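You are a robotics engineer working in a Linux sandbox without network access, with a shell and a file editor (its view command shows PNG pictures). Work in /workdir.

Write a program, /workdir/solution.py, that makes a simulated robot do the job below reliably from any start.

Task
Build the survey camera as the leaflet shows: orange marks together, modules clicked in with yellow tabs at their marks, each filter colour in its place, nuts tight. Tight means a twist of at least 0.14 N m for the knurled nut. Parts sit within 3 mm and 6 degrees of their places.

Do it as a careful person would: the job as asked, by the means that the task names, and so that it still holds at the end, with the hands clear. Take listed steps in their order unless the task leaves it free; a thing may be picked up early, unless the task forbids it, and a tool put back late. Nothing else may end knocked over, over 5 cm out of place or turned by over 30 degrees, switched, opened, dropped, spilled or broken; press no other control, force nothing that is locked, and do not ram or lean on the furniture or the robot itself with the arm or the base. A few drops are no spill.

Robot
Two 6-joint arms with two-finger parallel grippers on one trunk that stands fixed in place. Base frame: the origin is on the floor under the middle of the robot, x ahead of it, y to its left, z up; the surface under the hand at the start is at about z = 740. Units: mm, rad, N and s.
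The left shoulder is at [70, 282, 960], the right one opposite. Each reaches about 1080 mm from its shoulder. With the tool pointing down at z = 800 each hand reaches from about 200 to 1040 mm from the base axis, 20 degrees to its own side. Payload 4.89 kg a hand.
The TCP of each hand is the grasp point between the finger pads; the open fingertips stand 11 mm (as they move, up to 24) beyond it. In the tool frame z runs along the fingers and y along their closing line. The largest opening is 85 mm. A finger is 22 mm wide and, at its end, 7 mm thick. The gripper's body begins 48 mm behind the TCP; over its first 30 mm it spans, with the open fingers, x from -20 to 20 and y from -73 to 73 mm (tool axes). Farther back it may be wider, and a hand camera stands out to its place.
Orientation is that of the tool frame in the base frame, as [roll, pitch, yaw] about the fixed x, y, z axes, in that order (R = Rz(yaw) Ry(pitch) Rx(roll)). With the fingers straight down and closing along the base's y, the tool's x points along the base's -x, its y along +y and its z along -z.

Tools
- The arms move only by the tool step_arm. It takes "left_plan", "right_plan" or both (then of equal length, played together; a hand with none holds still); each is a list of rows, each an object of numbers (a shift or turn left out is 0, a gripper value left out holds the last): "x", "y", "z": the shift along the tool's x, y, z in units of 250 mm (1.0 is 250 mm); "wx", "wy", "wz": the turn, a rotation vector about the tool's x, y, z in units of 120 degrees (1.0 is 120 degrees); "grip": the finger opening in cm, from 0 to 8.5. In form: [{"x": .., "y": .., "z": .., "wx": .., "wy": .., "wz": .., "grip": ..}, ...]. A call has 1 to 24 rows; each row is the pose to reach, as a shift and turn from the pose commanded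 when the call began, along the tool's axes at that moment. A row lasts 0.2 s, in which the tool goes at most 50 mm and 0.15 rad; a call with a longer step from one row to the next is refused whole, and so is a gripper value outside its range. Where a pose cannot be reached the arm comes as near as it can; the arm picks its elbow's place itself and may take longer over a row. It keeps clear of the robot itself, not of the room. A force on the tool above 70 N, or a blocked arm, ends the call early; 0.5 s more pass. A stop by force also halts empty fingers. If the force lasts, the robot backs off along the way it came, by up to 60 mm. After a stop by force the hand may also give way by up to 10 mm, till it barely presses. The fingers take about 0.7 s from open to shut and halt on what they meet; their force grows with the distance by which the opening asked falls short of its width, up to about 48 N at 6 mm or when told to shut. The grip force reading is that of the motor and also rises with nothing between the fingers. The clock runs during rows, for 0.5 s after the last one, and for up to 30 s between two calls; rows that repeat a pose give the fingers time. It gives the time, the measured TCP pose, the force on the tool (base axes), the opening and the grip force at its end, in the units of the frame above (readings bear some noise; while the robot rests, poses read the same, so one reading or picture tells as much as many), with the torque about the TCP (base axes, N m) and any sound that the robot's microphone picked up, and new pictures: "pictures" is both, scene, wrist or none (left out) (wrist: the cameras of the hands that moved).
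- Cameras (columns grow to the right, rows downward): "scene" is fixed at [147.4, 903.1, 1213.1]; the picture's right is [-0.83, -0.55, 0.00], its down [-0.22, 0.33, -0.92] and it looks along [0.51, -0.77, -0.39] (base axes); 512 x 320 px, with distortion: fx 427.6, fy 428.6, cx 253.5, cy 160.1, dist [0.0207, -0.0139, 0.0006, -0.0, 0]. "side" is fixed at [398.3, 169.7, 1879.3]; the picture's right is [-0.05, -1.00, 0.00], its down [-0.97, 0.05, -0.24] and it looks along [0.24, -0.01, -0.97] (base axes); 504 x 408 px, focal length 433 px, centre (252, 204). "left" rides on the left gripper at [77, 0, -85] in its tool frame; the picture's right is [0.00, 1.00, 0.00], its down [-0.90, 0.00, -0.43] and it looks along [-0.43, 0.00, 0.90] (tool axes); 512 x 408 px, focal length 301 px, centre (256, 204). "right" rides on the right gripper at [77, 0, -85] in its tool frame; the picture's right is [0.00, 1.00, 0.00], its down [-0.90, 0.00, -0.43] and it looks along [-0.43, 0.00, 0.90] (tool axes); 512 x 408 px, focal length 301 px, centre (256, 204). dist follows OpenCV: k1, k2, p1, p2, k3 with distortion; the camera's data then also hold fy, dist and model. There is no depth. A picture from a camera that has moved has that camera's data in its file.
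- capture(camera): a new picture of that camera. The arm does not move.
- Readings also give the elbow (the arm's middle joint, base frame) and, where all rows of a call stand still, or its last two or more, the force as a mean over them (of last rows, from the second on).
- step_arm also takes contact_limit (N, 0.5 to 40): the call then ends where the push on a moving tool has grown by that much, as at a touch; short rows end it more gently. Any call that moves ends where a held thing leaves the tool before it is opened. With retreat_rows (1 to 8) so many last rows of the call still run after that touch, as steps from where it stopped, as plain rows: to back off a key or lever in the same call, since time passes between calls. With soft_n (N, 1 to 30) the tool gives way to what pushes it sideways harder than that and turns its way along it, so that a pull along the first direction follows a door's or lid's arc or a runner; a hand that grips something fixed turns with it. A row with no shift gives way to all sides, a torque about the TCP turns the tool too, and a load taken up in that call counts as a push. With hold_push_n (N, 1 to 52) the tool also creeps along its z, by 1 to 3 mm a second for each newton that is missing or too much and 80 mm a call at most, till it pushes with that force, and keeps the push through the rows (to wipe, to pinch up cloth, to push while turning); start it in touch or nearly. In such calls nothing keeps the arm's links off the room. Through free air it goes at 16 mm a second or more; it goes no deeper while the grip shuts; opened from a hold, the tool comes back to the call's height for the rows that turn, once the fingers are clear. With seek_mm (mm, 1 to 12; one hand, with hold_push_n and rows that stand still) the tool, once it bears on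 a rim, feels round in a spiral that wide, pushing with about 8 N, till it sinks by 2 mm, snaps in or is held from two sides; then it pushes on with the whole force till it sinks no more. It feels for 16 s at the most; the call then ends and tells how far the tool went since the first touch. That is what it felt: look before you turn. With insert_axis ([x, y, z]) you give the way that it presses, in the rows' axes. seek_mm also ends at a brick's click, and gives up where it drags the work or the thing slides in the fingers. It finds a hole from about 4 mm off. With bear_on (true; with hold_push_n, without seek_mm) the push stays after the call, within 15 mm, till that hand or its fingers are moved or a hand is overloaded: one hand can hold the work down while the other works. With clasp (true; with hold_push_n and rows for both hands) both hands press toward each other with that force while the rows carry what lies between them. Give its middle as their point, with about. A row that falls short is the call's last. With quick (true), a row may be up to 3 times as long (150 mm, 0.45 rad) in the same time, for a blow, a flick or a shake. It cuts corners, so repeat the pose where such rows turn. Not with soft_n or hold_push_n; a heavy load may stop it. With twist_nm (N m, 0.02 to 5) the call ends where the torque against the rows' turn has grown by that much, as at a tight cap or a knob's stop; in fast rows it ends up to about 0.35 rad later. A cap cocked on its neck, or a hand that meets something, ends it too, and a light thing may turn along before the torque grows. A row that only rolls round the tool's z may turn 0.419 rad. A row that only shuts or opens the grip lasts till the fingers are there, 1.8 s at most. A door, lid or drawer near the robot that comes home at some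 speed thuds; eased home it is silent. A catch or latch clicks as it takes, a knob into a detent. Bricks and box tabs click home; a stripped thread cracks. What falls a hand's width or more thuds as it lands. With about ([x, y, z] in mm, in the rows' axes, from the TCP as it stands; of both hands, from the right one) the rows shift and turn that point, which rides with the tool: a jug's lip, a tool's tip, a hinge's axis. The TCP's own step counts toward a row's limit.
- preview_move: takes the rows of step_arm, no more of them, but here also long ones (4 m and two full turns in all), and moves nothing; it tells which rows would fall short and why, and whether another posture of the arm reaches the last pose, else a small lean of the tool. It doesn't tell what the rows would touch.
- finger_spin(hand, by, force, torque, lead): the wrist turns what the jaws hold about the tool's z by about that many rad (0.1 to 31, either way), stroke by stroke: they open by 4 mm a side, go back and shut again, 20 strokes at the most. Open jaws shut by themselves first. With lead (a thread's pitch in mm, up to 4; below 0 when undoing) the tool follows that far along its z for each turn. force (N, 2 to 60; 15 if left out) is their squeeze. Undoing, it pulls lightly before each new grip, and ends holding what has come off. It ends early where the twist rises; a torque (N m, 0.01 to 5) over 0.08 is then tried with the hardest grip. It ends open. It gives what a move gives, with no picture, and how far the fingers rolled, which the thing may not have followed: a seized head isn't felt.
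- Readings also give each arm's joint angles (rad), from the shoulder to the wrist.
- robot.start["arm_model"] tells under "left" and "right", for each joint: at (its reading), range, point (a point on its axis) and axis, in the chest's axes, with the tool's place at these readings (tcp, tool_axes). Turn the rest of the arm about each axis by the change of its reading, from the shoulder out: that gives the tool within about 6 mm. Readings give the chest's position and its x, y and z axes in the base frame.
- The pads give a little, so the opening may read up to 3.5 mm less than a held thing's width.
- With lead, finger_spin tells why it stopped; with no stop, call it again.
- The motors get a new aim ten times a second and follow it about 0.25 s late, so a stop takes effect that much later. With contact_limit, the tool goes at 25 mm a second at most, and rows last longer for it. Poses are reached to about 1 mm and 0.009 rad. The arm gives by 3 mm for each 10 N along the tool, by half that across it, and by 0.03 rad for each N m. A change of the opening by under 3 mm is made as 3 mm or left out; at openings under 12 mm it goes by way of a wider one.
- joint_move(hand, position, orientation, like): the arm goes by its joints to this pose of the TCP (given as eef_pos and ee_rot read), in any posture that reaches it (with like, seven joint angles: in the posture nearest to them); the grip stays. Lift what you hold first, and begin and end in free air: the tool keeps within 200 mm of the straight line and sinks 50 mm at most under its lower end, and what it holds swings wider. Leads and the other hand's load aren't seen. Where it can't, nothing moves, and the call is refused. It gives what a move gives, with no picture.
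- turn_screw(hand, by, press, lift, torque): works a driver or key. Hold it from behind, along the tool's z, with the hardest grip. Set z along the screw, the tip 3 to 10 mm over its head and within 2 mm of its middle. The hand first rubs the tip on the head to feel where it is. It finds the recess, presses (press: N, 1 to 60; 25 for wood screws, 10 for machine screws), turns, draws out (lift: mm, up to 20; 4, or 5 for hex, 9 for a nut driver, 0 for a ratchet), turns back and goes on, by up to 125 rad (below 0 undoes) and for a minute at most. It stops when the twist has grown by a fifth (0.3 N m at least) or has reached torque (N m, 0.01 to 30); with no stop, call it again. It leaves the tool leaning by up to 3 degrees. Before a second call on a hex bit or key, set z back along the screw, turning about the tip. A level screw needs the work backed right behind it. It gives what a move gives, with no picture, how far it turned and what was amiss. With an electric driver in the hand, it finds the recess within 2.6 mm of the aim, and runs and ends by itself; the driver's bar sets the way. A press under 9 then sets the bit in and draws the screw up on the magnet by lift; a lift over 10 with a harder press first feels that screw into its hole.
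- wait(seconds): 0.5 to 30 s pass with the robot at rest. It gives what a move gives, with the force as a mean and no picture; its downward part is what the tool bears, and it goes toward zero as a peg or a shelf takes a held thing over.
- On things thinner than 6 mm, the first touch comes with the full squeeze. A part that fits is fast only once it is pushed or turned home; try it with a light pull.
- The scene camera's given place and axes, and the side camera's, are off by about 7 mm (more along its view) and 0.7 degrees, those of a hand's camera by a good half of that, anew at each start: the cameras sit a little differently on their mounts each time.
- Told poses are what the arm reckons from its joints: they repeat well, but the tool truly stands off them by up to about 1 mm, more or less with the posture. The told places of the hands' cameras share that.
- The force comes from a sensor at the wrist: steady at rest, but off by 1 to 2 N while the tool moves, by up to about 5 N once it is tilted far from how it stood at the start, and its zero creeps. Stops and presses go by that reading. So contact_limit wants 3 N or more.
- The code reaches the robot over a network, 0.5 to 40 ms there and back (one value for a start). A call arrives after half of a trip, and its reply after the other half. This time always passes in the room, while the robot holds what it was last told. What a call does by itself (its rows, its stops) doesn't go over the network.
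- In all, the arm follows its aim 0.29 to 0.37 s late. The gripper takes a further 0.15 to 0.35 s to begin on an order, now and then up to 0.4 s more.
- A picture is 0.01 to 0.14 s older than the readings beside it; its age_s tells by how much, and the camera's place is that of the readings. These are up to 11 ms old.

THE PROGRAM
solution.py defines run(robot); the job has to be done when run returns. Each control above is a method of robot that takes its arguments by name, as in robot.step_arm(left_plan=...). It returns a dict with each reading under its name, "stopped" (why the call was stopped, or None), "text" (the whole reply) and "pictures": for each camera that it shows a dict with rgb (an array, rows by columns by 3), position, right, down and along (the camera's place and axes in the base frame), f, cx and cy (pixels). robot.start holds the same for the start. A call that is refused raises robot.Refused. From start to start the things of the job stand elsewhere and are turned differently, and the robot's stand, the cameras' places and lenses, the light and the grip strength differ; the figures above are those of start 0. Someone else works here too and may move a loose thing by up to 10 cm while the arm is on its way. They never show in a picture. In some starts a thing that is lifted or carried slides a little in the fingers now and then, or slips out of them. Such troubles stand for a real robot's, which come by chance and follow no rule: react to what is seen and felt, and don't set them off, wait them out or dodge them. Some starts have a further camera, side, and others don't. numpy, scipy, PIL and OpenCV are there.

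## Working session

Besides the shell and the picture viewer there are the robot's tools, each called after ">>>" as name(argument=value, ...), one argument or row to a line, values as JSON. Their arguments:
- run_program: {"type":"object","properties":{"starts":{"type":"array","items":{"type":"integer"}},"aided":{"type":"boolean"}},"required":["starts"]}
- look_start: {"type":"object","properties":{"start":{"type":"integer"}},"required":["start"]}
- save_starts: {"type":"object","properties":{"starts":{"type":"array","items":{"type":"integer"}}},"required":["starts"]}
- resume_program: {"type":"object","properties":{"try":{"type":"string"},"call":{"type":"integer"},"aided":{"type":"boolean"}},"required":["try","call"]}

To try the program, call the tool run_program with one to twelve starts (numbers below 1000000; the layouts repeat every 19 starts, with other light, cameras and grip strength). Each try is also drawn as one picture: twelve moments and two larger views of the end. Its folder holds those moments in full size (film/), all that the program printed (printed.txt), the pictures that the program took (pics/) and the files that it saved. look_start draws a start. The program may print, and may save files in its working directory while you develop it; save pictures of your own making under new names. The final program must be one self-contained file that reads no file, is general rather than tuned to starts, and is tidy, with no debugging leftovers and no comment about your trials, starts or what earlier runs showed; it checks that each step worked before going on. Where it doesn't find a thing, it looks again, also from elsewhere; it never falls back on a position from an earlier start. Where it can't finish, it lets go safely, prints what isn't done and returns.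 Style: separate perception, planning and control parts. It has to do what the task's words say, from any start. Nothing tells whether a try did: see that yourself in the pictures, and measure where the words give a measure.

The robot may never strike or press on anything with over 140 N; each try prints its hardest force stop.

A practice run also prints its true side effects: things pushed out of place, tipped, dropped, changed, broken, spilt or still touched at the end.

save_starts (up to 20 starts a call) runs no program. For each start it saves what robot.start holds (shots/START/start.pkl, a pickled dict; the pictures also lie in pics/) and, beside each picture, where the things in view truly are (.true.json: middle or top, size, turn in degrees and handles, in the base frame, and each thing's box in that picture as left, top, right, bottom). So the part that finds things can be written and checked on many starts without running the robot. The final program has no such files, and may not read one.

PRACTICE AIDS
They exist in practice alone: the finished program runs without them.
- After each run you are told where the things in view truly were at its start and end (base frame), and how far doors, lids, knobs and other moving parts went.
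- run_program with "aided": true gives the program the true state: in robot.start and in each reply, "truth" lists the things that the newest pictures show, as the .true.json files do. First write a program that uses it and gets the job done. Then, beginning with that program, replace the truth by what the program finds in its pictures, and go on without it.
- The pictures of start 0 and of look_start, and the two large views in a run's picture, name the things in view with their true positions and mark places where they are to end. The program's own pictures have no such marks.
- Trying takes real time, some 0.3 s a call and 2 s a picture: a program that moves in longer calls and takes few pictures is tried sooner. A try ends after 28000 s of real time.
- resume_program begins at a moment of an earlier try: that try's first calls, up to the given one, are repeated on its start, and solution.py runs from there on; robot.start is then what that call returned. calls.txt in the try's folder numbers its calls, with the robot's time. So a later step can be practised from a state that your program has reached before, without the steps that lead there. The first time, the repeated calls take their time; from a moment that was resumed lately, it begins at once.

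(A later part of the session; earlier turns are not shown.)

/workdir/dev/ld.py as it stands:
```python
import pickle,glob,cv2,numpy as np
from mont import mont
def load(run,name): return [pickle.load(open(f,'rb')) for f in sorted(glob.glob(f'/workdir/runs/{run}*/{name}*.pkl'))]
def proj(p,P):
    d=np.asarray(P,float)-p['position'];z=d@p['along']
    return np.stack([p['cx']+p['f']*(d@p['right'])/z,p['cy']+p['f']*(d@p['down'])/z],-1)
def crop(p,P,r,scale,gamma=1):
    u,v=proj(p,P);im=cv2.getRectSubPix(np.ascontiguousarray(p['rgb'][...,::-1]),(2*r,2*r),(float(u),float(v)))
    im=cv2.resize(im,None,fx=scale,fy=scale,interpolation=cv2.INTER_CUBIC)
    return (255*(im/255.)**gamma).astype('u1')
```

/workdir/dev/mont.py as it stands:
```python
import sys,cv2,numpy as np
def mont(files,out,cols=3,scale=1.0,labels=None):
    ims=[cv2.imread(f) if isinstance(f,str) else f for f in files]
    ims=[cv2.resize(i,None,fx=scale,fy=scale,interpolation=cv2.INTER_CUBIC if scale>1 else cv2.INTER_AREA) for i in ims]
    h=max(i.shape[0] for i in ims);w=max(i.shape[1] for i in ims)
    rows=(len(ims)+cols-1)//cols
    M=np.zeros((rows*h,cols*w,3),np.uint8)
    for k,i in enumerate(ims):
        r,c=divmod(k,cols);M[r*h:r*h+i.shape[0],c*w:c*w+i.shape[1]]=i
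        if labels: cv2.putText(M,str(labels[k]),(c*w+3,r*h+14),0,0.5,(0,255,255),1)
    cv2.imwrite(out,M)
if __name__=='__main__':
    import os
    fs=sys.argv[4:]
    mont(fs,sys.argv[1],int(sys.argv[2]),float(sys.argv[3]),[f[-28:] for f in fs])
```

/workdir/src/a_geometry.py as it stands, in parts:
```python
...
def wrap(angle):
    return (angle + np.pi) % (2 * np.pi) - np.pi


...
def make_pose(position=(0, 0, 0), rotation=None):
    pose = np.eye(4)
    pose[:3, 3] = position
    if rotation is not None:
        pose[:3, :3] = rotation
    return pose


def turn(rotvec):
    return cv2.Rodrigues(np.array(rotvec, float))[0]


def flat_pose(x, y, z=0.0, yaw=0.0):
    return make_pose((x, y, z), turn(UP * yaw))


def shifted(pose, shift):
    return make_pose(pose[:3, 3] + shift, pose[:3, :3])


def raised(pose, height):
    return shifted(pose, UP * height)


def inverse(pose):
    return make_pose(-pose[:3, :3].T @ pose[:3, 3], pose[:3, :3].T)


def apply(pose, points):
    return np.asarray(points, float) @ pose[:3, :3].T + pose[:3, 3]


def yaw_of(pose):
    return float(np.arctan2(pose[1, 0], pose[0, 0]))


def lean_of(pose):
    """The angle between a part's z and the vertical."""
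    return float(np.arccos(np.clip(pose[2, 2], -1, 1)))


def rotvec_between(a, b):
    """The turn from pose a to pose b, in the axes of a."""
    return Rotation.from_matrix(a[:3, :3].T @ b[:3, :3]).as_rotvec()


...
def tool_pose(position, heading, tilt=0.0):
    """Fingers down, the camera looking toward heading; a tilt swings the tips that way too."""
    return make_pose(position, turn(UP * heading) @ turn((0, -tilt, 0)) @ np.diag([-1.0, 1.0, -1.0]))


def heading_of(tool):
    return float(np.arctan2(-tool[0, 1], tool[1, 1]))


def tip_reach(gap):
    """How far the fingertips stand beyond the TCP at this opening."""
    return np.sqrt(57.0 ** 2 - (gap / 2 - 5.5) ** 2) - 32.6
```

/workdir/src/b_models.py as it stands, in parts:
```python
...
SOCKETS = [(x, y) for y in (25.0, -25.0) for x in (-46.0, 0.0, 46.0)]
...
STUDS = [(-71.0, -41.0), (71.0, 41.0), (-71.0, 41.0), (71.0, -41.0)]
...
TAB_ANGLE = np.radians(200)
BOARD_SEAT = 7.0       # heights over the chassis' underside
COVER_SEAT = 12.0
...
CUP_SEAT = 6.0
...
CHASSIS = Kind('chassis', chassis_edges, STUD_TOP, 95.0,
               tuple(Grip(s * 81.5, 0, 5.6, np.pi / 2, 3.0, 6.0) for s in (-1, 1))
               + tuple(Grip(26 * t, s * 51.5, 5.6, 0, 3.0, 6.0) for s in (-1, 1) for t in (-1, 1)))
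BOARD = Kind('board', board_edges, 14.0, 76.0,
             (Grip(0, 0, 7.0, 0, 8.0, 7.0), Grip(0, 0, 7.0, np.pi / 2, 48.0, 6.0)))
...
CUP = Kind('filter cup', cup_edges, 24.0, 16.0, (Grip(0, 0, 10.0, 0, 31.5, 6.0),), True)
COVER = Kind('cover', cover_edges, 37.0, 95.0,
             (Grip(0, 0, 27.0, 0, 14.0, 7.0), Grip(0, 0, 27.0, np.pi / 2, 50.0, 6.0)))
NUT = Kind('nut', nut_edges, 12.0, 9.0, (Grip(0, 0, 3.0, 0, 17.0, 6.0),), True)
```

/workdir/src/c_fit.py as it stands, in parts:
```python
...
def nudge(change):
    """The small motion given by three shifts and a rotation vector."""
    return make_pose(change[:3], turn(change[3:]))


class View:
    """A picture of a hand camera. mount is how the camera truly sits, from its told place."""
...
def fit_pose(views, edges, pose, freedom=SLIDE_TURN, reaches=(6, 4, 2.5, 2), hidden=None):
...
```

```bash
cd /workdir; python3 - <<'E'
import pickle,numpy as np
d=pickle.load(open('shots/0/start.pkl','rb'))
print([k for k in d])
for h in('left','right'):
    m=d['arm_model'][h]
    print(h,{k:v for k,v in m.items()} if isinstance(m,dict) else m)
E
tail -30 runs/006_start0/printed.txt | cut -c1-400; tail -8 runs/006_start0/calls.txt | cut -c1-300
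```

```text
['stopped', 'text', 'clock', 'left_eef_pos', 'left_ee_rot', 'left_force', 'left_moment', 'left_finger_gap', 'left_finger_force', 'left_joint angles', 'left_elbow', 'right_eef_pos', 'right_ee_rot', 'right_force', 'right_moment', 'right_finger_gap', 'right_finger_force', 'right_joint angles', 'right_elbow', 'chest position', 'chest axes', 'pictures', 'arm_model']
left {'at': [-0.06999, 0.11397, 0.0, 1.67918, 1.79455, 1.5701, -0.07156], 'range': [[-2.96706, 2.96706], [-1.65806, 1.95477], [0.0, 0.0], [0.03491, 2.86234], [-1.15192, 4.76475], [-2.96706, 2.96706], [-3.05433, 3.05433]], 'point': [[60.0, 420.0, 0.0], [69.7, 282.3, 0.0], [69.7, 282.3, 0.0], [108.7, 416.4, 422.2], [490.1, 443.2, 335.8], [499.0, 316.5, 335.8], [598.9, 323.4, 235.9]], 'axis': [[0.0, 0.0, -1.0], [-0.07, 0.9975, 0.0], [0.0, 0.0, 0.0], [-0.07, 0.9975, 0.0], [0.07, -0.9975, 0.0], [0.9975, 0.07, 0.0012], [-0.0013, 0.0006, 1.0]], 'slides': [False, False, False, False, False, False, False], 'tcp': [599.1, 323.3, 93.8], 'tool_axes': [[-1.0, 0.0015, -0.0013], [0.0015, 1.0, -0.0006], [0.0013, -0.0006, -1.0]]}
right {'at': [0.34976, 0.22532, 0.0, 1.61303, 1.84097, 1.56765, 0.34767], 'range': [[-2.96706, 2.96706], [-1.65806, 1.95477], [0.0, 0.0], [0.03491, 2.86234], [-1.15192, 4.76475], [-2.96706, 2.96706], [-3.05433, 3.05433]], 'point': [[60.0, -420.0, 0.0], [12.7, -290.4, 0.0], [12.7, -290.4, 0.0], [146.8, -380.9, 414.2], [502.0, -251.3, 310.6], [458.5, -132.0, 310.6], [552.5, -97.3, 210.8]], 'axis': [[0.0, 0.0, 1.0], [-0.3427, 0.9394, 0.0], [0.0, 0.0, 0.0], [-0.3427, 0.9394, 0.0], [0.3427, -0.9394, 0.0], [-0.9394, -0.3427, -0.0025], [0.0013, 0.0038, -1.0]], 'slides': [False, False, False, False, False, False, False], 'tcp': [552.7, -96.8, 68.8], 'tool_axes': [[-1.0, -0.0021, -0.0013], [-0.0021, 1.0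, 0.0038], [0.0013, 0.0038, -1.0]]}
yaw4 [-0.3  0.1  0.2] [-5.9 -0.9  0.6] [0.255, 0.77, 0.0, 1.258, 2.03, 1.566, 0.756]
yaw6 [-0.3  0.1  0.2] [-5.9 -0.9  0.6] [0.255, 0.77, 0.0, 1.258, 2.03, 1.566, 0.756]
yaw8 [-0.3  0.   0.2] [-5.4 -1.8  9.6] [0.255, 0.77, 0.0, 1.258, 2.03, 1.566, 0.764]
yaw10 [-0.3  0.   0.2] [-5.4 -1.8  9.6] [0.255, 0.77, 0.0, 1.258, 2.03, 1.566, 0.764]
yaw12 [-0.3  0.   0.2] [-5.4 -1.8  9.6] [0.255, 0.77, 0.0, 1.258, 2.03, 1.566, 0.764]
yaw14 [-0.3  0.   0.2] [-5.4 -1.8  9.6] [0.255, 0.77, 0.0, 1.258, 2.03, 1.566, 0.764]
yaw16 [-0.3  0.   0.2] [-5.4 -1.8  9.6] [0.255, 0.77, 0.0, 1.258, 2.03, 1.566, 0.764]
yaw14 [-0.3  0.   0.2] [-5.4 -1.8  9.6] [0.255, 0.77, 0.0, 1.258, 2.03, 1.566, 0.764]
yaw12 [-0.3  0.   0.2] [-5.4 -1.8  9.6] [0.255, 0.77, 0.0, 1.258, 2.03, 1.566, 0.764]
yaw10 [-0.3  0.   0.2] [-5.4 -1.8  9.6] [0.255, 0.77, 0.0, 1.258, 2.03, 1.566, 0.764]
yaw8 [-0.3  0.   0.2] [-5.4 -1.8  9.6] [0.255, 0.77, 0.0, 1.258, 2.03, 1.566, 0.764]
yaw6 [-0.3  0.   0.2] [-5.4 -1.8  9.6] [0.255, 0.77, 0.0, 1.258, 2.03, 1.566, 0.764]
yaw4 [-0.3  0.   0.2] [-5.4 -1.8  9.6] [0.255, 0.77, 0.0, 1.258, 2.03, 1.566, 0.764]
yaw2 [-0.3  0.   0.2] [-5.9 -0.9  0.6] [0.255, 0.77, 0.0, 1.258, 2.03, 1.566, 0.756]
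yaw0 [-0.3  0.   0.2] [-5.9 -0.9  0.6] [0.255, 0.77, 0.0, 1.258, 2.03, 1.566, 0.756]
ret [-0.4 -0.2  0.1] [-1.5  1.5 -2.4] [0.257, 0.771, 0.0, 1.253, 2.025, 1.569, 0.754]
ret [-0.4  0.1  0.4] [-1.3  1.6 -4.4] [0.257, 0.771, 0.0, 1.253, 2.025, 1.569, 0.752]
ret [ 0.1  0.  -0.1] [-1.3  1.6 -4.4] [0.257, 0.773, 0.0, 1.253, 2.025, 1.569, 0.752]
ret [-0.6  0.2 -0.3] [-1.5  1.5  4.6] [0.257, 0.771, 0.0, 1.255, 2.026, 1.569, 0.761]
ret [ 0.3  0.5 -0.3] [-1.   0.6 -2.4] [0.257, 0.773, 0.0, 1.253, 2.026, 1.569, 0.752]
ret [-0.4  0.2  0. ] [-1.5  1.5  1.6] [0.257, 0.771, 0.0, 1.255, 2.026, 1.569, 0.757]
slow [-0.5  0.2  0.2] [-1.5  1.5  1.6] [0.257, 0.771, 0.0, 1.255, 2.026, 1.569, 0.757]
slow [-0.4  0.4 -0.3] [-1.5  1.5  1.6] [0.257, 0.771, 0.0, 1.257, 2.026, 1.569, 0.757]
slow [-0.4  0.1 -0.3] [-1.5  1.5  1.6] [0.257, 0.771, 0.0, 1.255, 2.026, 1.569, 0.757]
{'stopped': None, 'clock': 67.4, 'eef_pos': [703.0, 138.4, 770.1], 'ee_rot': [-3.142, -0.002, -1.74], 'force': [-0.1, 0.4, 0.4], 'moment': [-0.05, -0.02, 0.02], 'finger_gap': 16.0, 'finger_force': 0.1}
{'stopped': None, 'clock': 69.2, 'eef_pos': [703.0, 138.4, 770.1], 'ee_rot': [-3.142, -0.002, -1.742], 'force': [0.1, 0.1, 0.5], 'mean force': [0.08, 0.33, 0.54], 'moment': [-0.03, -0.01, -0.05], 'finger_gap': 2.9, 'finger_force': 43.3}
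{'stopped': None, 'clock': 71.7, 'eef_pos': [712.3, 68.5, 770.1], 'ee_rot': [-3.141, 0.0, -1.738], 'force': [-1.4, 1.6, 0.2], 'moment': [0.04, 0.0, 0.11], 'finger_gap': 2.9, 'finger_force': 43.5}
{'stopped': None, 'clock': 73.7, 'eef_pos': [712.5, 68.1, 780.2], 'ee_rot': [3.138, -0.002, -1.74], 'force': [-0.4, 0.2, -1.6], 'mean force': [-0.17, 0.31, -1.68], 'moment': [0.03, 0.04, 0.01], 'finger_gap': 3.2, 'finger_force': 43.8}
{'stopped': None, 'clock': 76.0, 'eef_pos': [712.6, 68.5, 780.1], 'ee_rot': [3.141, -0.005, -1.141], 'force': [0.4, 0.0, -1.6], 'mean force': [0.29, -0.17, -1.56], 'moment': [-0.01, 0.08, -0.04], 'finger_gap': 3.2, 'finger_force': 43.5}
{'stopped': None, 'clock': 78.0, 'eef_pos': [712.7, 68.1, 771.1], 'ee_rot': [-3.14, -0.002, -1.141], 'force': [-0.3, 1.0, 0.9], 'mean force': [-0.62, 0.24, -0.19], 'moment': [-0.19, -0.08, 0.01], 'finger_gap': 2.9, 'finger_force': 43.8}
58 71.7 s step_arm
59 71.7 s capture
60 73.7 s step_arm
61 73.7 s capture
62 76.0 s step_arm
63 78.0 s step_arm
64 79.9 s step_arm
65 80.9 s step_arm
```

```bash
cd /workdir; ls runs/006_start0/pics | head; df -h /workdir | tail -1
cat > src/f_control.py <<'E'

# ======================================================================================
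# Control: one arm with its gripper and camera
# ======================================================================================


class Hand:
    """Moves one tool through poses of the base frame. aim is the pose last commanded."""

    def __init__(self, robot, name):
        self.robot, self.name = robot, name
        self.side = 1 if name == 'left' else -1
        self.reply = robot.start
        self.aim = self.pose
        self.mount = np.eye(4)

    def reading(self, key):
        return self.reply[f'{self.name}_{key}']

    @property
    def pose(self):
        return make_pose(self.reading('eef_pos'), Rotation.from_euler('xyz', self.reading('ee_rot')).as_matrix())

    @property
    def gap(self):
        return float(self.reading('finger_gap'))

    @property
    def force(self):
        return np.array(self.reply.get(f'{self.name}_mean force', self.reading('force')), float)

    def look(self):
        return View(self.robot.capture(camera=self.name)['pictures'][self.name], self.gap, self.mount)

    def _rows(self, poses, gap):
        rows = []
        for pose in poses:
            shift = apply(inverse(self.aim), pose[:3, 3]) / 250
            spin = rotvec_between(self.aim, pose) / np.radians(120)
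            rows.append(dict(zip(('x', 'y', 'z', 'wx', 'wy', 'wz'), map(float, (*shift, *spin)))))
            if gap is not None:
                rows[-1]['grip'] = float(np.clip(gap, 0, 85)) / 10
        return rows

    def follow(self, poses, gap=None, **options):
        """Plays one row for each pose. Tells why the arm stopped early, or None."""
        for first in range(0, len(poses), 24):
            batch = poses[first:first + 24]
            self.reply = self.robot.step_arm(**{self.name + '_plan': self._rows(batch, gap)}, **options)
            if self.reply['stopped'] or 'hold_push_n' in options or 'soft_n' in options:
                self.aim = self.pose
            else:
                self.aim = batch[-1]
            if self.reply['stopped']:
                return self.reply['stopped']
        return None

    def glide(self, target, step=45.0, gap=None, rest=0, **options):
        return self.follow(straight(self.aim, target, step) + [target] * rest, gap, **options)

    def set_gap(self, gap):
        return self.follow([self.aim], gap)

    def align(self, target, tolerance=0.3, tries=4):
        """Corrects the aim till the tool truly stands at target."""
        for _ in range(tries):
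            miss = target[:3, 3] - self.pose[:3, 3]
            spin = rotvec_between(self.pose, target)
            if np.linalg.norm(miss[:2]) < tolerance and abs(miss[2]) < 0.8 and np.linalg.norm(spin) < 0.008:
                break
            self.follow([shifted(self.aim, 0.7 * miss) @ make_pose(rotation=turn(0.5 * spin))] * 2)
        self.aim = blend(self.aim, self.pose, 0.7)
E
cat > src/d_plan.py <<'E'

# ======================================================================================
# Planning: what the arms reach, and the ways there
# ======================================================================================

SHOULDER = np.array([60.0, 420.0])
WRIST_OFFSET = 133.0
WRIST_RANGE = np.radians(165)


def blend(a, b, share):
    return make_pose(a[:3, 3] + share * (b[:3, 3] - a[:3, 3]), a[:3, :3] @ turn(share * rotvec_between(a, b)))


def straight(a, b, step=45.0):
    """The poses from a (left out) to b."""
    count = max(1, np.linalg.norm(b[:3, 3] - a[:3, 3]) / step, np.linalg.norm(rotvec_between(a, b)) / 0.125)
    count = int(np.ceil(count))
    return [blend(a, b, (k + 1) / count) for k in range(count)]


def wrist_of(tool):
    return apply(tool, (0, 0, -242.0))


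def azimuth(side, tool):
    """The heading at which the wrist of this side's arm is in the middle of its range."""
    offset = wrist_of(tool)[:2] - SHOULDER * (1, side)
    return np.arctan2(offset[1], offset[0]) + side * np.arcsin(WRIST_OFFSET / max(np.linalg.norm(offset), 200))


def wrist_turn(side, tool):
    return wrap(heading_of(tool) - azimuth(side, tool))


def sweep(side, a, b, step=45.0):
    """The poses from a (left out) to b, turning the way that the wrist allows."""
    start, end = (azimuth(side, tool) + wrist_turn(side, tool) for tool in (a, b))
    a_plain, b_plain = (make_pose(tool[:3, 3], turn(-UP * heading) @ tool[:3, :3])
                        for tool, heading in ((a, start), (b, end)))
    spin = abs(end - start) + np.linalg.norm(rotvec_between(a_plain, b_plain))
    count = int(np.ceil(max(1, np.linalg.norm(b[:3, 3] - a[:3, 3]) / step, spin / 0.125)))
    poses = []
    for share in np.arange(1, count + 1) / count:
        plain = blend(a_plain, b_plain, share)
        poses.append(make_pose(plain[:3, 3], turn(UP * (start + share * (end - start))) @ plain[:3, :3]))
    return poses


def camera_aimed(point, distance, heading, tilt=0.0):
    """The tool pose whose camera has this point in the middle of its picture."""
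    tool = tool_pose((0, 0, 0), heading, tilt)
    return shifted(tool, point - apply(tool @ CAMERA_ON_TOOL, (0, 0, distance)))
E
cat > dev/rec.py <<'E'

# ---- development recorder (never part of the final file) ----
import pickle as _pickle, traceback as _tb
class _Rec:
    def __init__(s,robot):
        s._r=robot;s.start=robot.start;s.Refused=robot.Refused;s.n=0
        s._f=open('log.pkl','wb');s._save('start',{},robot.start)
    def _save(s,name,kw,d):
        e=dict(d)
        if e.get('pictures'): e['pictures']={k:{**p,'rgb':cv2.imencode('.png',np.ascontiguousarray(p['rgb']))[1]} for k,p in e['pictures'].items()}
        _pickle.dump((name,kw,e),s._f);s._f.flush()
    def __getattr__(s,name):
        f=getattr(s._r,name)
        def call(**kw):
            try: d=f(**kw)
            except s.Refused as x:
                s._save(name,kw,{'refused':str(x)});raise
            s.n+=1;s._save(name,kw,d);return d
        return call
def sp(m): return np.r_[m[:3,3],np.degrees(yaw_of(m)),np.degrees(lean_of(m))].round(2)
def show(m): return np.r_[m[:3,3],Rotation.from_matrix(m[:3,:3]).as_rotvec()*1000].round(2)
np.set_printoptions(suppress=True,linewidth=200)
E
cat > dev/mech.py <<'E'
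MOUNT={'left':nudge(np.array([1.6,-2.4,-6.5,-.002,.009,-.012])),'right':nudge(np.array([1.8,.8,4.2,-.0017,-.0007,.007]))}
def tail(h):
    t=h.reply['text'];keep=[l for l in t.split('\n') if not l.startswith(('left_','right_','chest','clock','truth'))]
    return f"#{h.robot.n} pos {h.pose[:3,3]} F {h.force} M {h.reading('moment')} gap {h.gap} | "+' '.join(keep)[:420]
def travel(h,t,z=850,gap=None):
    top=max(z,min(h.aim[2,3],t[2,3]));a=raised(h.aim,max(0,top-h.aim[2,3]));b=raised(t,max(0,top-t[2,3]))
    P=(straight(h.aim,a) if a[2,3]>h.aim[2,3]+.1 else [])+sweep(h.side,a,b)+(straight(b,t) if b[2,3]>t[2,3]+.1 else [])+[t]
    s=h.follow(P,gap)
    if s: print('TRAVEL STOP',tail(h))
def best_heading(h,pos,heads):
    return min(heads,key=lambda a:abs(wrist_turn(h.side,tool_pose(pos,a))))
def locate(h,kind,pose,dist=200,heading=0,edges=None,gap=None):
    travel(h,camera_aimed(pose[:3,3],dist,heading),gap=gap);v=h.look()
    f=fit_pose([v],edges or kind.edges,pose,SLIDE if kind.round else SLIDE_TURN,(10,6,4,2.5,2));print(kind.name,sp(f.pose),round(f.score,2),f.count);return f.pose
def grip_pose(part,g,flip=0):
    return part@tool_pose((g.x,g.y,g.tips+tip_reach(g.width)),g.heading+flip)
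def pick(h,kind,pose,g,flip):
    t=grip_pose(pose,g,flip);travel(h,raised(t,30),gap=g.width+2*g.room);h.align(raised(t,30));h.glide(t,8,rest=1);h.set_gap(0);print('picked',tail(h))
    held=inverse(h.pose)@pose;held[1,3]=(inverse(t)@pose)[1,3]
    h.glide(raised(h.aim,70),15);return held
def inhand(h,kind,held):
    v=h.look();f=fit_pose([v],kind.edges,v.tool@held,SLIDE if kind.round else SLIDE_TURN);g=fit_pose([v],kind.edges,v.tool@held,FREE)
    print('inhand',sp(inverse(v.tool@held)@f.pose),round(f.score,2),f.count,'free',sp(inverse(v.tool@held)@g.pose),round(g.score,2));return v
E
cat > dev/m1.py <<'E'
def run(robot):
    robot=_Rec(robot);L=Hand(robot,'left');R=Hand(robot,'right');L.mount=MOUNT['left'];R.mount=MOUNT['right']
    travel(R,tool_pose((450,-480,1000),0))
    C=locate(L,CHASSIS,flat_pose(784,125,741.2,np.radians(170)),260)
    g=CHASSIS.grips[1];t=grip_pose(C,g,np.pi);travel(L,raised(t,60),gap=16);L.glide(t,10,rest=1);L.set_gap(0);print(tail(L))
    L.glide(shifted(L.aim,(-25,-55,0)),8,rest=1);L.set_gap(16);L.glide(raised(L.aim,80))
    C=locate(L,CHASSIS,shifted(C,(-25,-55,0)),240,gap=85)
    B=locate(L,BOARD,flat_pose(816,364,749.2,np.radians(75)),220)
    held=pick(L,BOARD,B,BOARD.grips[0],0);inhand(L,BOARD,held)
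    t=raised(C,BOARD_SEAT)@inverse(held);print('wrist',np.degrees(wrist_turn(1,t)),t[:3,3])
    travel(L,raised(t,50),870);inhand(L,BOARD,held)
    L.glide(raised(t,14),10,rest=1);L.align(raised(t,14));print('hover',tail(L));L.look()
    L.glide(raised(t,-3),2,contact_limit=4);print('touch',tail(L),(L.pose@held)[2,3]-C[2,3]);L.look()
    L.follow([L.aim]*3,hold_push_n=10);print('push',tail(L),(L.pose@held)[2,3]-C[2,3])
    L.set_gap(20);L.glide(raised(L.aim,80))
    B=locate(L,BOARD,raised(C,BOARD_SEAT),220,gap=85);print('rel',sp(inverse(C)@B))
    M=locate(L,MODULE,flat_pose(703,335,749.2,np.radians(-105)),170)
    held=pick(L,MODULE,M,MODULE.grips[0],0);inhand(L,MODULE,held)
    t=B@flat_pose(*SOCKETS[0],MODULE_SEAT)@inverse(held);print('wrist',np.degrees(wrist_turn(1,t)),t[:3,3])
    travel(L,raised(t,40),870);inhand(L,MODULE,held)
    L.glide(raised(t,8),10,rest=1);L.align(raised(t,8));print('hover',tail(L))
    L.glide(raised(t,-3),2,contact_limit=4);print('touch',tail(L),(L.pose@held)[2,3]-B[2,3]);L.look()
    for n in (8,15,25,35):
        L.follow([L.aim]*3,hold_push_n=n);print('push',n,tail(L),(L.pose@held)[2,3]-B[2,3])
    L.set_gap(26);print(tail(L));L.glide(raised(L.aim,60));L.look()
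    M=locate(L,MODULE,B@flat_pose(*SOCKETS[0],MODULE_SEAT),170,gap=85);print('rel',sp(inverse(B)@M))
E
cat > dev/mk.sh <<'E'
#!/bin/bash
# usage: mk.sh extra-files...
cd /workdir; cat src/[a-y]_*.py dev/rec.py "$@" > solution.py; python3 -m py_compile solution.py
E
chmod +x dev/mk.sh; dev/mk.sh dev/mech.py dev/m1.py
```

```text
000_left.json
000_left.png
000_right.json
000_right.png
000_scene.json
000_scene.png
000_side.json
000_side.png
069_left.json
069_left.png
/dev/vda        252G  1.6G   80G   2% /
```

>>> run_program(
  starts=[0],
  aided=true,
)

```text
start 0: the program ran to its end; ended at 95 s after 64 calls; force stops 0; side effects: none; picture: runs/007_start0/film.png
truly, at the start (base frame, mm): camera chassis middle [784.0, 125.0, 763.0], turned 170.0 degrees; sensor board middle [816.0, 364.0, 755.0], turned 75.0 degrees; filter cup middle [572.0, 38.0, 752.0], turned -8.0 degrees; filter cup middle [775.0, -384.0, 752.0], turned 143.0 degrees; filter cup middle [563.0, -130.0, 752.0], turned 75.0 degrees; filter cup middle [803.0, -76.0, 760.0], turned 170.0 degrees; filter cup middle [558.0, 125.0, 752.0], turned -120.0 degrees; filter cup middle [891.0, 8.0, 752.0], turned -91.0 degrees; camera cover middle [770.0, -214.0, 766.0], turned -10.0 degrees; sensor module middle [666.0, 429.0, 758.0], turned 168.0 degrees; sensor module middle [703.0, 335.0, 758.0], turned -105.0 degrees; sensor module middle [703.0, 265.0, 758.0], turned -30.0 degrees; sensor module middle [695.0, 567.0, 750.0], turned 143.0 degrees; sensor module middle [550.0, 366.0, 750.0], turned 128.0 degrees; sensor module middle [609.0, 318.0, 758.0], turned 118.0 degrees; knurled nut middle [604.0, 179.0, 746.0], turned 145.0 degrees
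truly, at the end (base frame, mm): camera chassis middle [759.0, 73.0, 763.0], turned 171.0 degrees; sensor board middle [759.0, 73.0, 755.0], turned 171.0 degrees; filter cup middle [572.0, 38.0, 752.0], turned -8.0 degrees; filter cup middle [775.0, -384.0, 752.0], turned 143.0 degrees; filter cup middle [563.0, -130.0, 752.0], turned 75.0 degrees; filter cup middle [803.0, -76.0, 760.0], turned 170.0 degrees; filter cup middle [558.0, 125.0, 752.0], turned -120.0 degrees; filter cup middle [891.0, 8.0, 752.0], turned -91.0 degrees; camera cover middle [770.0, -214.0, 766.0], turned -10.0 degrees; sensor module middle [666.0, 429.0, 758.0], turned 168.0 degrees; sensor module middle [801.0, 41.0, 760.0], turned 171.0 degrees; sensor module middle [703.0, 265.0, 758.0], turned -30.0 degrees; sensor module middle [695.0, 567.0, 750.0], turned 143.0 degrees; sensor module middle [550.0, 366.0, 750.0], turned 128.0 degrees; sensor module middle [609.0, 318.0, 758.0], turned 118.0 degrees; knurled nut middle [604.0, 179.0, 746.0], turned 145.0 degrees
 a turn about the tool's z of: [0.0, -5.934]
touch #32 pos [758.4  72.7 780.7] F [-0.7  0.1  1.7] M [-0.05, -0.06, 0.01] gap 8.1 | left joints allow a turn about the tool's z of: [0.0, -5.934] stopped in row 9 (left hand): the force on the tool changed by as much as was asked; the commanded pose now lies on the row's line, as far along as the tool got 8.10020099921519
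push #34 pos [758.7  72.5 780.7] F [-2.16  1.01  7.75] M [0.04, -0.02, 0.02] gap 8.1 | left joints allow a turn about the tool's z of: [0.0, -5.934] 8.10041602608328
board [759.23  73.11 748.2  170.69   0.  ] 0.81 406
rel [-0.93 -0.45  7.   -0.    0.  ]
module [ 702.76  334.69  749.2  -105.48    0.  ] 0.96 45
picked #46 pos [703.1 334.5 783.9] F [-0.57  0.06  4.12] M [-0.04, -0.08, 0.0] gap 14.0 | left joints allow a turn about the tool's z of: [2.618, -3.316]
inhand [0.14 1.31 0.   0.81 0.  ] 0.94 17 free [ 0.11  1.36 -0.06  1.11  0.19] 0.94
wrist -81.11235899052728 [800.49640174  40.62729362 784.90004336]
inhand [  0.15   1.32   0.   -16.13   0.  ] 0.72 18 free [ 0.04  2.78 -2.5  -3.31  1.  ] 0.81
hover #53 pos [800.4  40.8 792.7] F [-0.2  0.1  0.1] M [0.0, -0.05, 0.01] gap 14.0 | left joints allow a turn about the tool's z of: [1.571, -4.363]
touch #54 pos [800.4  40.7 787.7] F [-0.5  0.5  1.1] M [-0.05, -0.07, 0.02] gap 14.0 | left joints allow a turn about the tool's z of: [1.571, -4.363] stopped in row 5 (left hand): the force on the tool changed by as much as was asked; the commanded pose now lies on the row's line, as far along as the tool got 4.799994559807374
push 8 #56 pos [800.9  40.6 787.6] F [-1.65  0.98  6.47] M [-0.03, -0.01, 0.02] gap 14.0 | left joints allow a turn about the tool's z of: [1.571, -4.363] 4.69995342959885
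push 15 #57 pos [801.2  40.6 787.7] F [-4.01  2.21 13.39] M [0.0, 0.1, 0.02] gap 14.0 | left joints allow a turn about the tool's z of: [1.571, -4.363] 4.799953429598872
push 25 #58 pos [801.4  40.6 787.6] F [-6.83  3.39 22.27] M [0.01, 0.16, 0.01] gap 14.0 | left joints allow a turn about the tool's z of: [1.571, -4.363] 4.69995342959885
push 35 #59 pos [800.6  40.9 786.4] F [-10.21   4.84  32.23] M [0.05, 0.32, 0.01] gap 14.0 | left joints allow a turn about the tool's z of: [1.571, -4.363] heard: snap 3.4999945598073054
#60 pos [800.6  41.1 786.4] F [-0.21  0.49  0.91] M [-0.06, -0.05, 0.02] gap 25.6 | left joints allow a turn about the tool's z of: [1.571, -4.363]
module [801.41  42.25 750.2  179.7    0.  ] 0.5 34
rel [-46.62  23.63   2.     9.01   0.  ]
```

```bash
cd /workdir; head -12 runs/007_start0/printed.txt | cut -c1-330; cat >> dev/lib.py <<'E'
def log(run):
    f=open(glob.glob(f'/workdir/runs/{int(run):03d}_*/log.pkl')[0],'rb');out=[]
    while True:
        try: n,kw,d=pickle.load(f)
        except EOFError: return out
        if d.get('pictures'): d['pictures']={k:{**p,'rgb':cv2.imdecode(p['rgb'],1)} for k,p in d['pictures'].items()}
        out.append((n,kw,d))
def shots(run):
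    "call number -> (hand, picture, gap)"
    out={};gap={}
    for i,(n,kw,d) in enumerate(log(run)):
        for h in('left','right'):
            if h+'_finger_gap' in d: gap[h]=d[h+'_finger_gap']
        if n!='start':
            for k,p in (d.get('pictures') or {}).items(): out[i]=(k,p,gap.get(k))
    return out
def gam(p,g=.6): return (255*(p['rgb'][...,::-1]/255.)**g).astype('u1')
E
cat > dev/sh.py <<'E'
from lib import *
# sh.py run cols scale [calls...]  (env CROP=l,t,r,b)
S=shots(sys.argv[1]);ks=[int(k) for k in sys.argv[4:]] or list(S)
c=[int(x) for x in os.environ.get('CROP','0,0,512,408').split(',')]
mont([gam(S[k][1],float(os.environ.get('G',.7)))[c[1]:c[3],c[0]:c[2]] for k in ks],'/workdir/v/a.png',int(sys.argv[2]),float(sys.argv[3]),ks);print(list(S))
E
python3 dev/sh.py 7 4 0.75
```

```text
chassis [783.45 124.32 741.2  170.25   0.  ] 0.97 213
#6 pos [703.2 138.1 771.6] F [-0.58  0.11  0.64] M [-0.04, -0.11, 0.01] gap 2.9 | left joints allow a turn about the tool's z of: [4.538, -1.396]
chassis [758.24  72.81 741.2  170.69   0.  ] 0.97 213
board [815.84 363.48 749.2   75.52   0.  ] 0.92 403
picked #20 pos [815.8 363.5 780.6] F [-0.49  0.24  0.52] M [-0.01, -0.05, 0.02] gap 8.1 | left joints allow a turn about the tool's z of: [4.189, -1.745]
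inhand [-0.62 -0.08  0.    0.11  0.  ] 0.78 213 free [-0.57 -0.08  0.06  0.12  0.4 ] 0.77
wrist -172.74327859397442 [758.2323886   72.86277058 779.59985412]
inhand [-0.64  0.02  0.    0.25  0.  ] 0.73 212 free [-0.62 -0.    0.12  0.26  0.34] 0.73
hover #30 pos [757.9  72.5 793.5] F [-0.3  0.2 -0.2] M [-0.02, -0.04, 0.01] gap 8.1 | left joints allow a turn about the tool's z of: [0.0, -5.934]
touch #32 pos [758.4  72.7 780.7] F [-0.7  0.1  1.7] M [-0.05, -0.06, 0.01] gap 8.1 | left joints allow a turn about the tool's z of: [0.0, -5.934] stopped in row 9 (left hand): the force on the tool changed by as much as was asked; the commanded pose now lies on the row's line, as far along as the tool got 8.10020099921519
push #34 pos [758.7  72.5 780.7] F [-2.16  1.01  7.75] M [0.04, -0.02, 0.02] gap 8.1 | left joints allow a turn about the tool's z of: [0.0, -5.934] 8.10041602608328
board [759.23  73.11 748.2  170.69   0.  ] 0.81 406
[3, 11, 13, 22, 25, 31, 33, 39, 41, 48, 50, 55, 62, 64]
```

View /workdir/v/a.png

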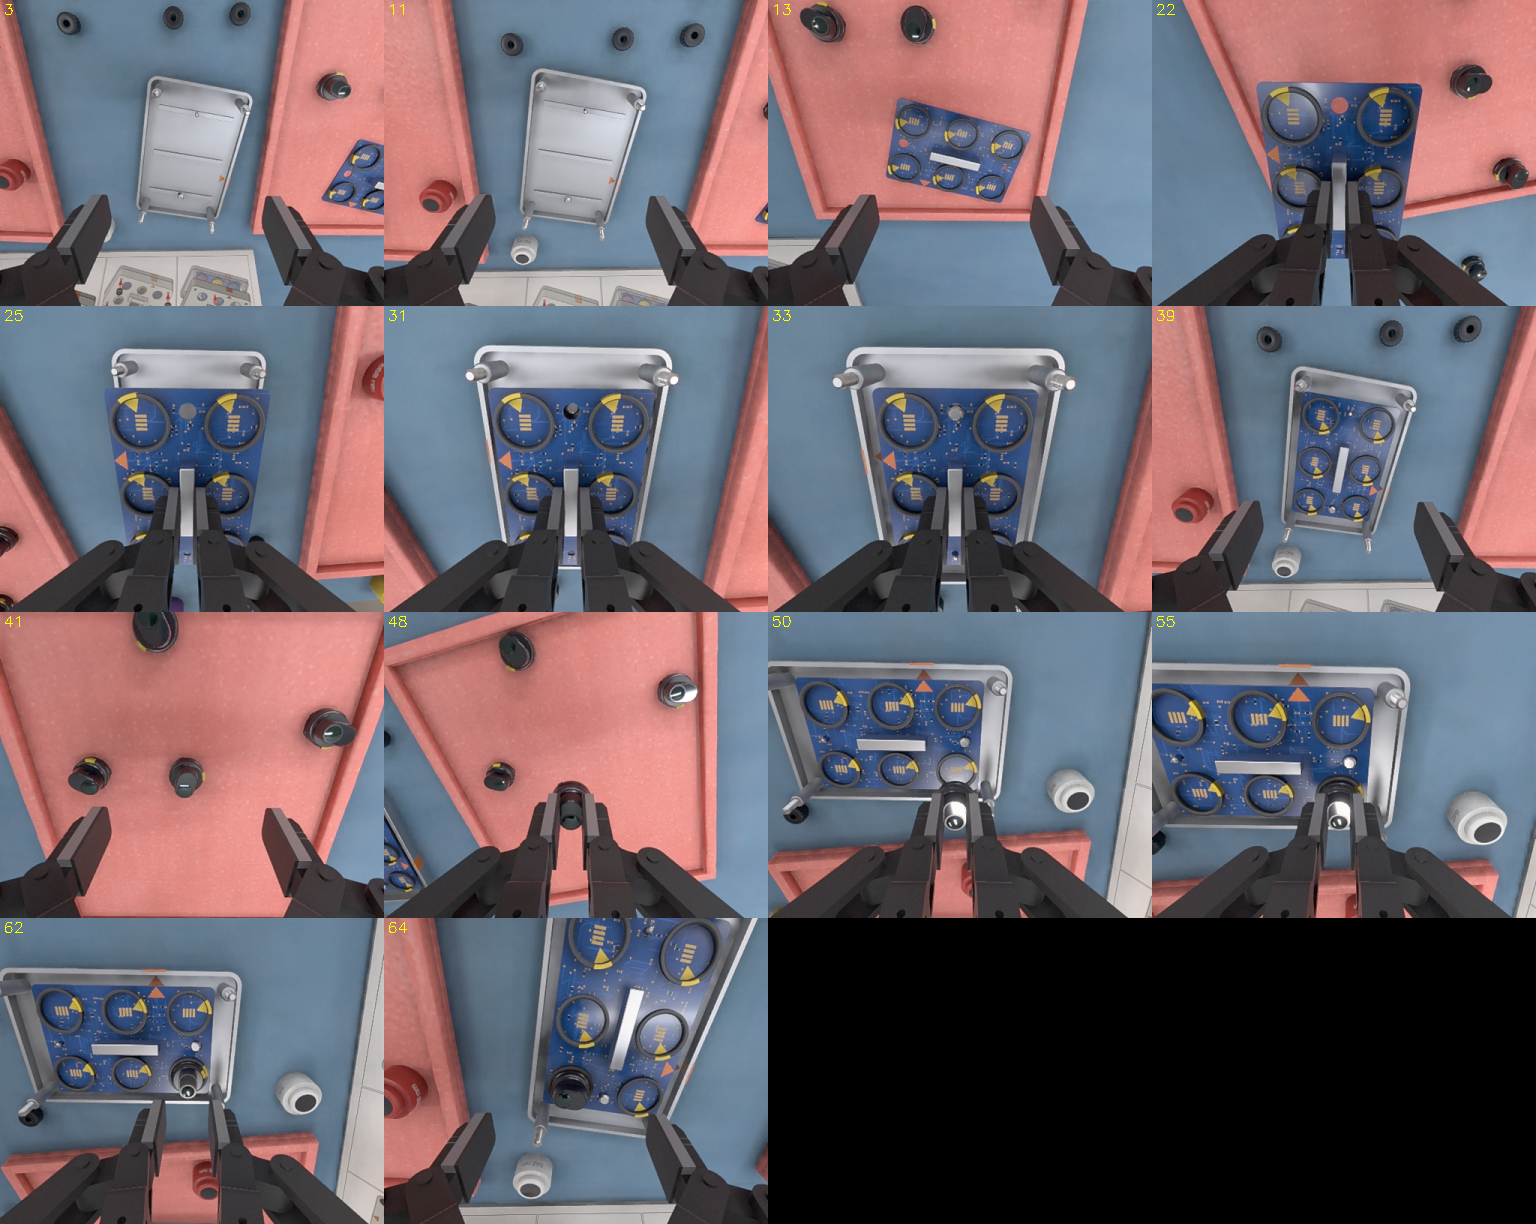

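```bash
cd /workdir; sed -i 's/^BOARD_SEAT = 7.0 /BOARD_SEAT = 8.0 /' src/b_models.py
sed -i "s/'clock','truth'))/'clock','truth','left joints','right joints'))/" dev/mech.py
cat > dev/m2.py <<'E'
def run(robot):
    robot=_Rec(robot);L=Hand(robot,'left');R=Hand(robot,'right');L.mount=MOUNT['left'];R.mount=MOUNT['right']
    travel(L,tool_pose((450,480,1000),0))
    K=locate(R,CUP,flat_pose(803,-76,748.5),170)
    B=locate(R,BOARD,flat_pose(759,73,748.5,np.radians(170.7)),220)
    K=flat_pose(*K[:3,3],0)
    held=pick(R,CUP,K,CUP.grips[0],0);inhand(R,CUP,held)
    t=B@flat_pose(*SOCKETS[0],CUP_SEAT,np.pi)@inverse(held);print('wrist',np.degrees(wrist_turn(-1,t)),t[:3,3])
    travel(R,raised(t,45),870);inhand(R,CUP,held)
    R.glide(raised(t,20),10,rest=1);R.align(raised(t,20));print('hover',tail(R))
    R.glide(raised(t,-8),2,contact_limit=4);print('touch',tail(R),(R.pose@held)[2,3]-B[2,3]);R.look()
    for n in (8,15,25):
        R.follow([R.aim]*3,hold_push_n=n);print('push',n,tail(R),(R.pose@held)[2,3]-B[2,3])
    R.set_gap(38);print(tail(R));R.glide(raised(R.aim,60));R.look()
    C=locate(R,CHASSIS,raised(B,-8),240,edges=chassis_rim_edges,gap=85)
    V=locate(R,COVER,flat_pose(770,-214,748.5,np.radians(-10)),240)
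    held=pick(R,COVER,V,COVER.grips[0],0);inhand(R,COVER,held)
    t=raised(C,COVER_SEAT)@inverse(held);print('wrist',np.degrees(wrist_turn(-1,t)),t[:3,3])
    travel(R,raised(t,50),870);inhand(R,COVER,held)
    R.glide(raised(t,38),10,rest=1);R.align(raised(t,38));print('hover',tail(R));R.look()
    R.glide(raised(t,16),4,contact_limit=5,rest=1);print('mid',tail(R),(R.pose@held)[2,3]-C[2,3]);R.look()
    R.glide(raised(t,-4),2,contact_limit=4);print('touch',tail(R),(R.pose@held)[2,3]-C[2,3]);R.look()
    R.follow([R.aim]*3,hold_push_n=10);print('push',tail(R),(R.pose@held)[2,3]-C[2,3])
    R.set_gap(26);R.glide(raised(R.aim,70))
    V=locate(R,COVER,raised(C,COVER_SEAT),240,gap=85);print('rel',sp(inverse(C)@V))
    travel(R,tool_pose((450,-480,1000),0))
    N=locate(L,NUT,flat_pose(604,179,741.2),150)
    V=locate(L,COVER,raised(V,.7),220)
    held=pick(L,NUT,N,NUT.grips[0],0);inhand(L,NUT,held)
    t=V@flat_pose(*STUDS[1],25,np.pi)@inverse(held);print('wrist',np.degrees(wrist_turn(1,t)),t[:3,3])
    travel(L,raised(t,40),870);inhand(L,NUT,held)
    L.glide(raised(t,13),10,rest=1);L.align(raised(t,13));print('hover',tail(L));L.look()
    L.glide(raised(t,-2),2,contact_limit=4);print('touch',tail(L),(L.pose@held)[2,3]-V[2,3]);L.look()
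    L.follow([L.aim]*3,hold_push_n=6);print('push',tail(L),(L.pose@held)[2,3]-V[2,3])
    for k in range(2):
        L.reply=robot.finger_spin(hand='left',by=20,force=15,torque=0.2,lead=0.8);print('spin',tail(L),(L.pose@held)[2,3]-V[2,3]);L.aim=L.pose;L.look()
    L.glide(raised(L.aim,70));L.look()
E
dev/mk.sh dev/mech.py dev/m2.py; tail -3 runs/007_start0/calls.txt
```

```text
62 90.9 s capture
63 94.9 s step_arm
64 95.0 s capture
```

>>> resume_program(
  try="runs/007_start0",
  call=63,
  aided=true,
)

```text
start 0: the program ran to its end; ended at 328 s after 87 calls; force stops 0; side effects: none; picture: runs/008_start0/film.png
truly, at the start (base frame, mm): camera chassis middle [784.0, 125.0, 763.0], turned 170.0 degrees; sensor board middle [816.0, 364.0, 755.0], turned 75.0 degrees; filter cup middle [572.0, 38.0, 752.0], turned -8.0 degrees; filter cup middle [775.0, -384.0, 752.0], turned 143.0 degrees; filter cup middle [563.0, -130.0, 752.0], turned 75.0 degrees; filter cup middle [803.0, -76.0, 760.0], turned 170.0 degrees; filter cup middle [558.0, 125.0, 752.0], turned -120.0 degrees; filter cup middle [891.0, 8.0, 752.0], turned -91.0 degrees; camera cover middle [770.0, -214.0, 766.0], turned -10.0 degrees; sensor module middle [666.0, 429.0, 758.0], turned 168.0 degrees; sensor module middle [703.0, 335.0, 758.0], turned -105.0 degrees; sensor module middle [703.0, 265.0, 758.0], turned -30.0 degrees; sensor module middle [695.0, 567.0, 750.0], turned 143.0 degrees; sensor module middle [550.0, 366.0, 750.0], turned 128.0 degrees; sensor module middle [609.0, 318.0, 758.0], turned 118.0 degrees; knurled nut middle [604.0, 179.0, 746.0], turned 145.0 degrees
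truly, at the end (base frame, mm): camera chassis middle [758.0, 74.0, 763.0], turned 170.0 degrees; sensor board middle [759.0, 73.0, 755.0], turned 170.0 degrees; filter cup middle [572.0, 38.0, 752.0], turned -8.0 degrees; filter cup middle [775.0, -384.0, 752.0], turned 143.0 degrees; filter cup middle [563.0, -130.0, 752.0], turned 75.0 degrees; filter cup middle [801.0, 41.0, 766.0], turned 160.0 degrees; filter cup middle [558.0, 125.0, 752.0], turned -120.0 degrees; filter cup middle [891.0, 8.0, 752.0], turned -91.0 degrees; camera cover middle [758.0, 74.0, 771.0], turned 170.0 degrees; sensor module middle [666.0, 429.0, 758.0], turned 168.0 degrees; sensor module middle [703.0, 265.0, 758.0], turned -30.0 degrees; sensor module middle [695.0, 567.0, 750.0], turned 143.0 degrees; sensor module middle [550.0, 366.0, 750.0], turned 128.0 degrees; sensor module middle [609.0, 318.0, 758.0], turned 118.0 degrees; knurled nut middle [681.0, 45.0, 783.0], turned -12.0 degrees; knurled nut middle [646.0, 112.0, 746.0], turned -83.0 degrees
01] gap 31.2 |  6.100045067577867
push 25 #26 pos [802.3  41.3 787.8] F [-2.72 -1.15 22.36] M [-0.11, 0.17, 0.07] gap 31.2 |  6.000238065392068
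#27 pos [802.1  41.3 787.8] F [0.48 0.39 0.46] M [-0.07, 0.06, 0.0] gap 38.0 | 
chassis [759.29  73.34 740.5  170.36   0.  ] 0.96 183
cover [ 770.8  -213.71  748.5   -10.53    0.  ] 0.98 260
picked #39 pos [ 770.7 -213.4  797.3] F [-0.45  0.58  1.81] M [-0.14, -0.19, 0.05] gap 15.2 | 
inhand [ 0.14 -0.01  0.   -0.04  0.  ] 0.61 135 free [ 0.12  0.05 -0.49 -0.06  0.04] 0.67
wrist 144.03263307002416 [759.49029572  73.58751841 801.29686222]
inhand [ 0.11 -0.03  0.   -0.14  0.  ] 0.64 135 free [ 0.11  0.04 -0.45 -0.16  0.52] 0.79
hover #48 pos [759.2  73.6 839.5] F [ 0.2  0.9 -1. ] M [-0.13, 0.04, 0.01] gap 14.8 | 
mid #50 pos [759.3  73.6 816.2] F [ 0.9  0.5 -1. ] M [-0.08, 0.14, 0.01] gap 14.8 |  26.902229782074528
touch #52 pos [759.3  73.8 801.8] F [ 0.4  0.2 -0.2] M [-0.15, 0.06, -0.04] gap 14.8 | stopped in row 10 (right hand): the force on the tool changed by as much as was asked; the commanded pose now lies on the row's line, as far along as the tool got 12.502229782074437
push #54 pos [759.4  73.8 801.8] F [-1.47 -0.65  7.7 ] M [-0.1, 0.53, 0.05] gap 14.8 |  12.502199604514658
cover [759.15  73.85 752.5  169.77   0.  ] 0.92 260
rel [ 0.23 -0.48 12.   -0.59  0.  ]
nut [603.5  178.48 741.2    0.     0.  ] 1.0 36
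cover [758.26  73.44 753.2  170.14   0.  ] 0.93 260
picked #71 pos [603.2 177.8 768.8] F [-0.26  0.26  0.54] M [-0.01, -0.09, 0.04] gap 17.2 | 
inhand [ 0.23 -0.09  0.   -0.    0.  ] 1.0 25 free [ 0.33 -0.2  -0.04  0.    0.87] 1.0
wrist 10.696322633133919 [680.96598068  45.1061898  805.80294062]
inhand [ 0.22 -0.01  0.   -0.    0.  ] 0.88 26 free [ 0.82 -0.14 -0.68  0.    0.82] 0.88
hover #77 pos [681.1  45.  818.8] F [0.1 0.4 1.2] M [-0.05, -0.01, 0.02] gap 17.2 | 
touch #79 pos [681.3  44.9 812.7] F [ 0.5  0.2 -2.5] M [-0.01, -0.02, -0.01] gap 17.2 | stopped in row 6 (left hand): the force on the tool changed by as much as was asked; the commanded pose now lies on the row's line, as far along as the tool got 31.896938306879633
push #81 pos [680.9  44.4 810.7] F [-4.28  0.63  6.26] M [-0.07, 0.04, 0.01] gap 16.8 |  29.897122687486444
spin #82 pos [681.5  44.3 808.2] F [0.32 0.84 0.04] M [-0.08, 0.01, 0.03] gap 26.0 | fingers rolled: 18.5 strokes: 7 27.39505331443638
spin #84 pos [681.   44.7 807. ] F [0.1  0.7  0.12] M [-0.07, -0.04, 0.02] gap 25.2 | fingers rolled: 15.708 strokes: 6 26.198265300156322
```

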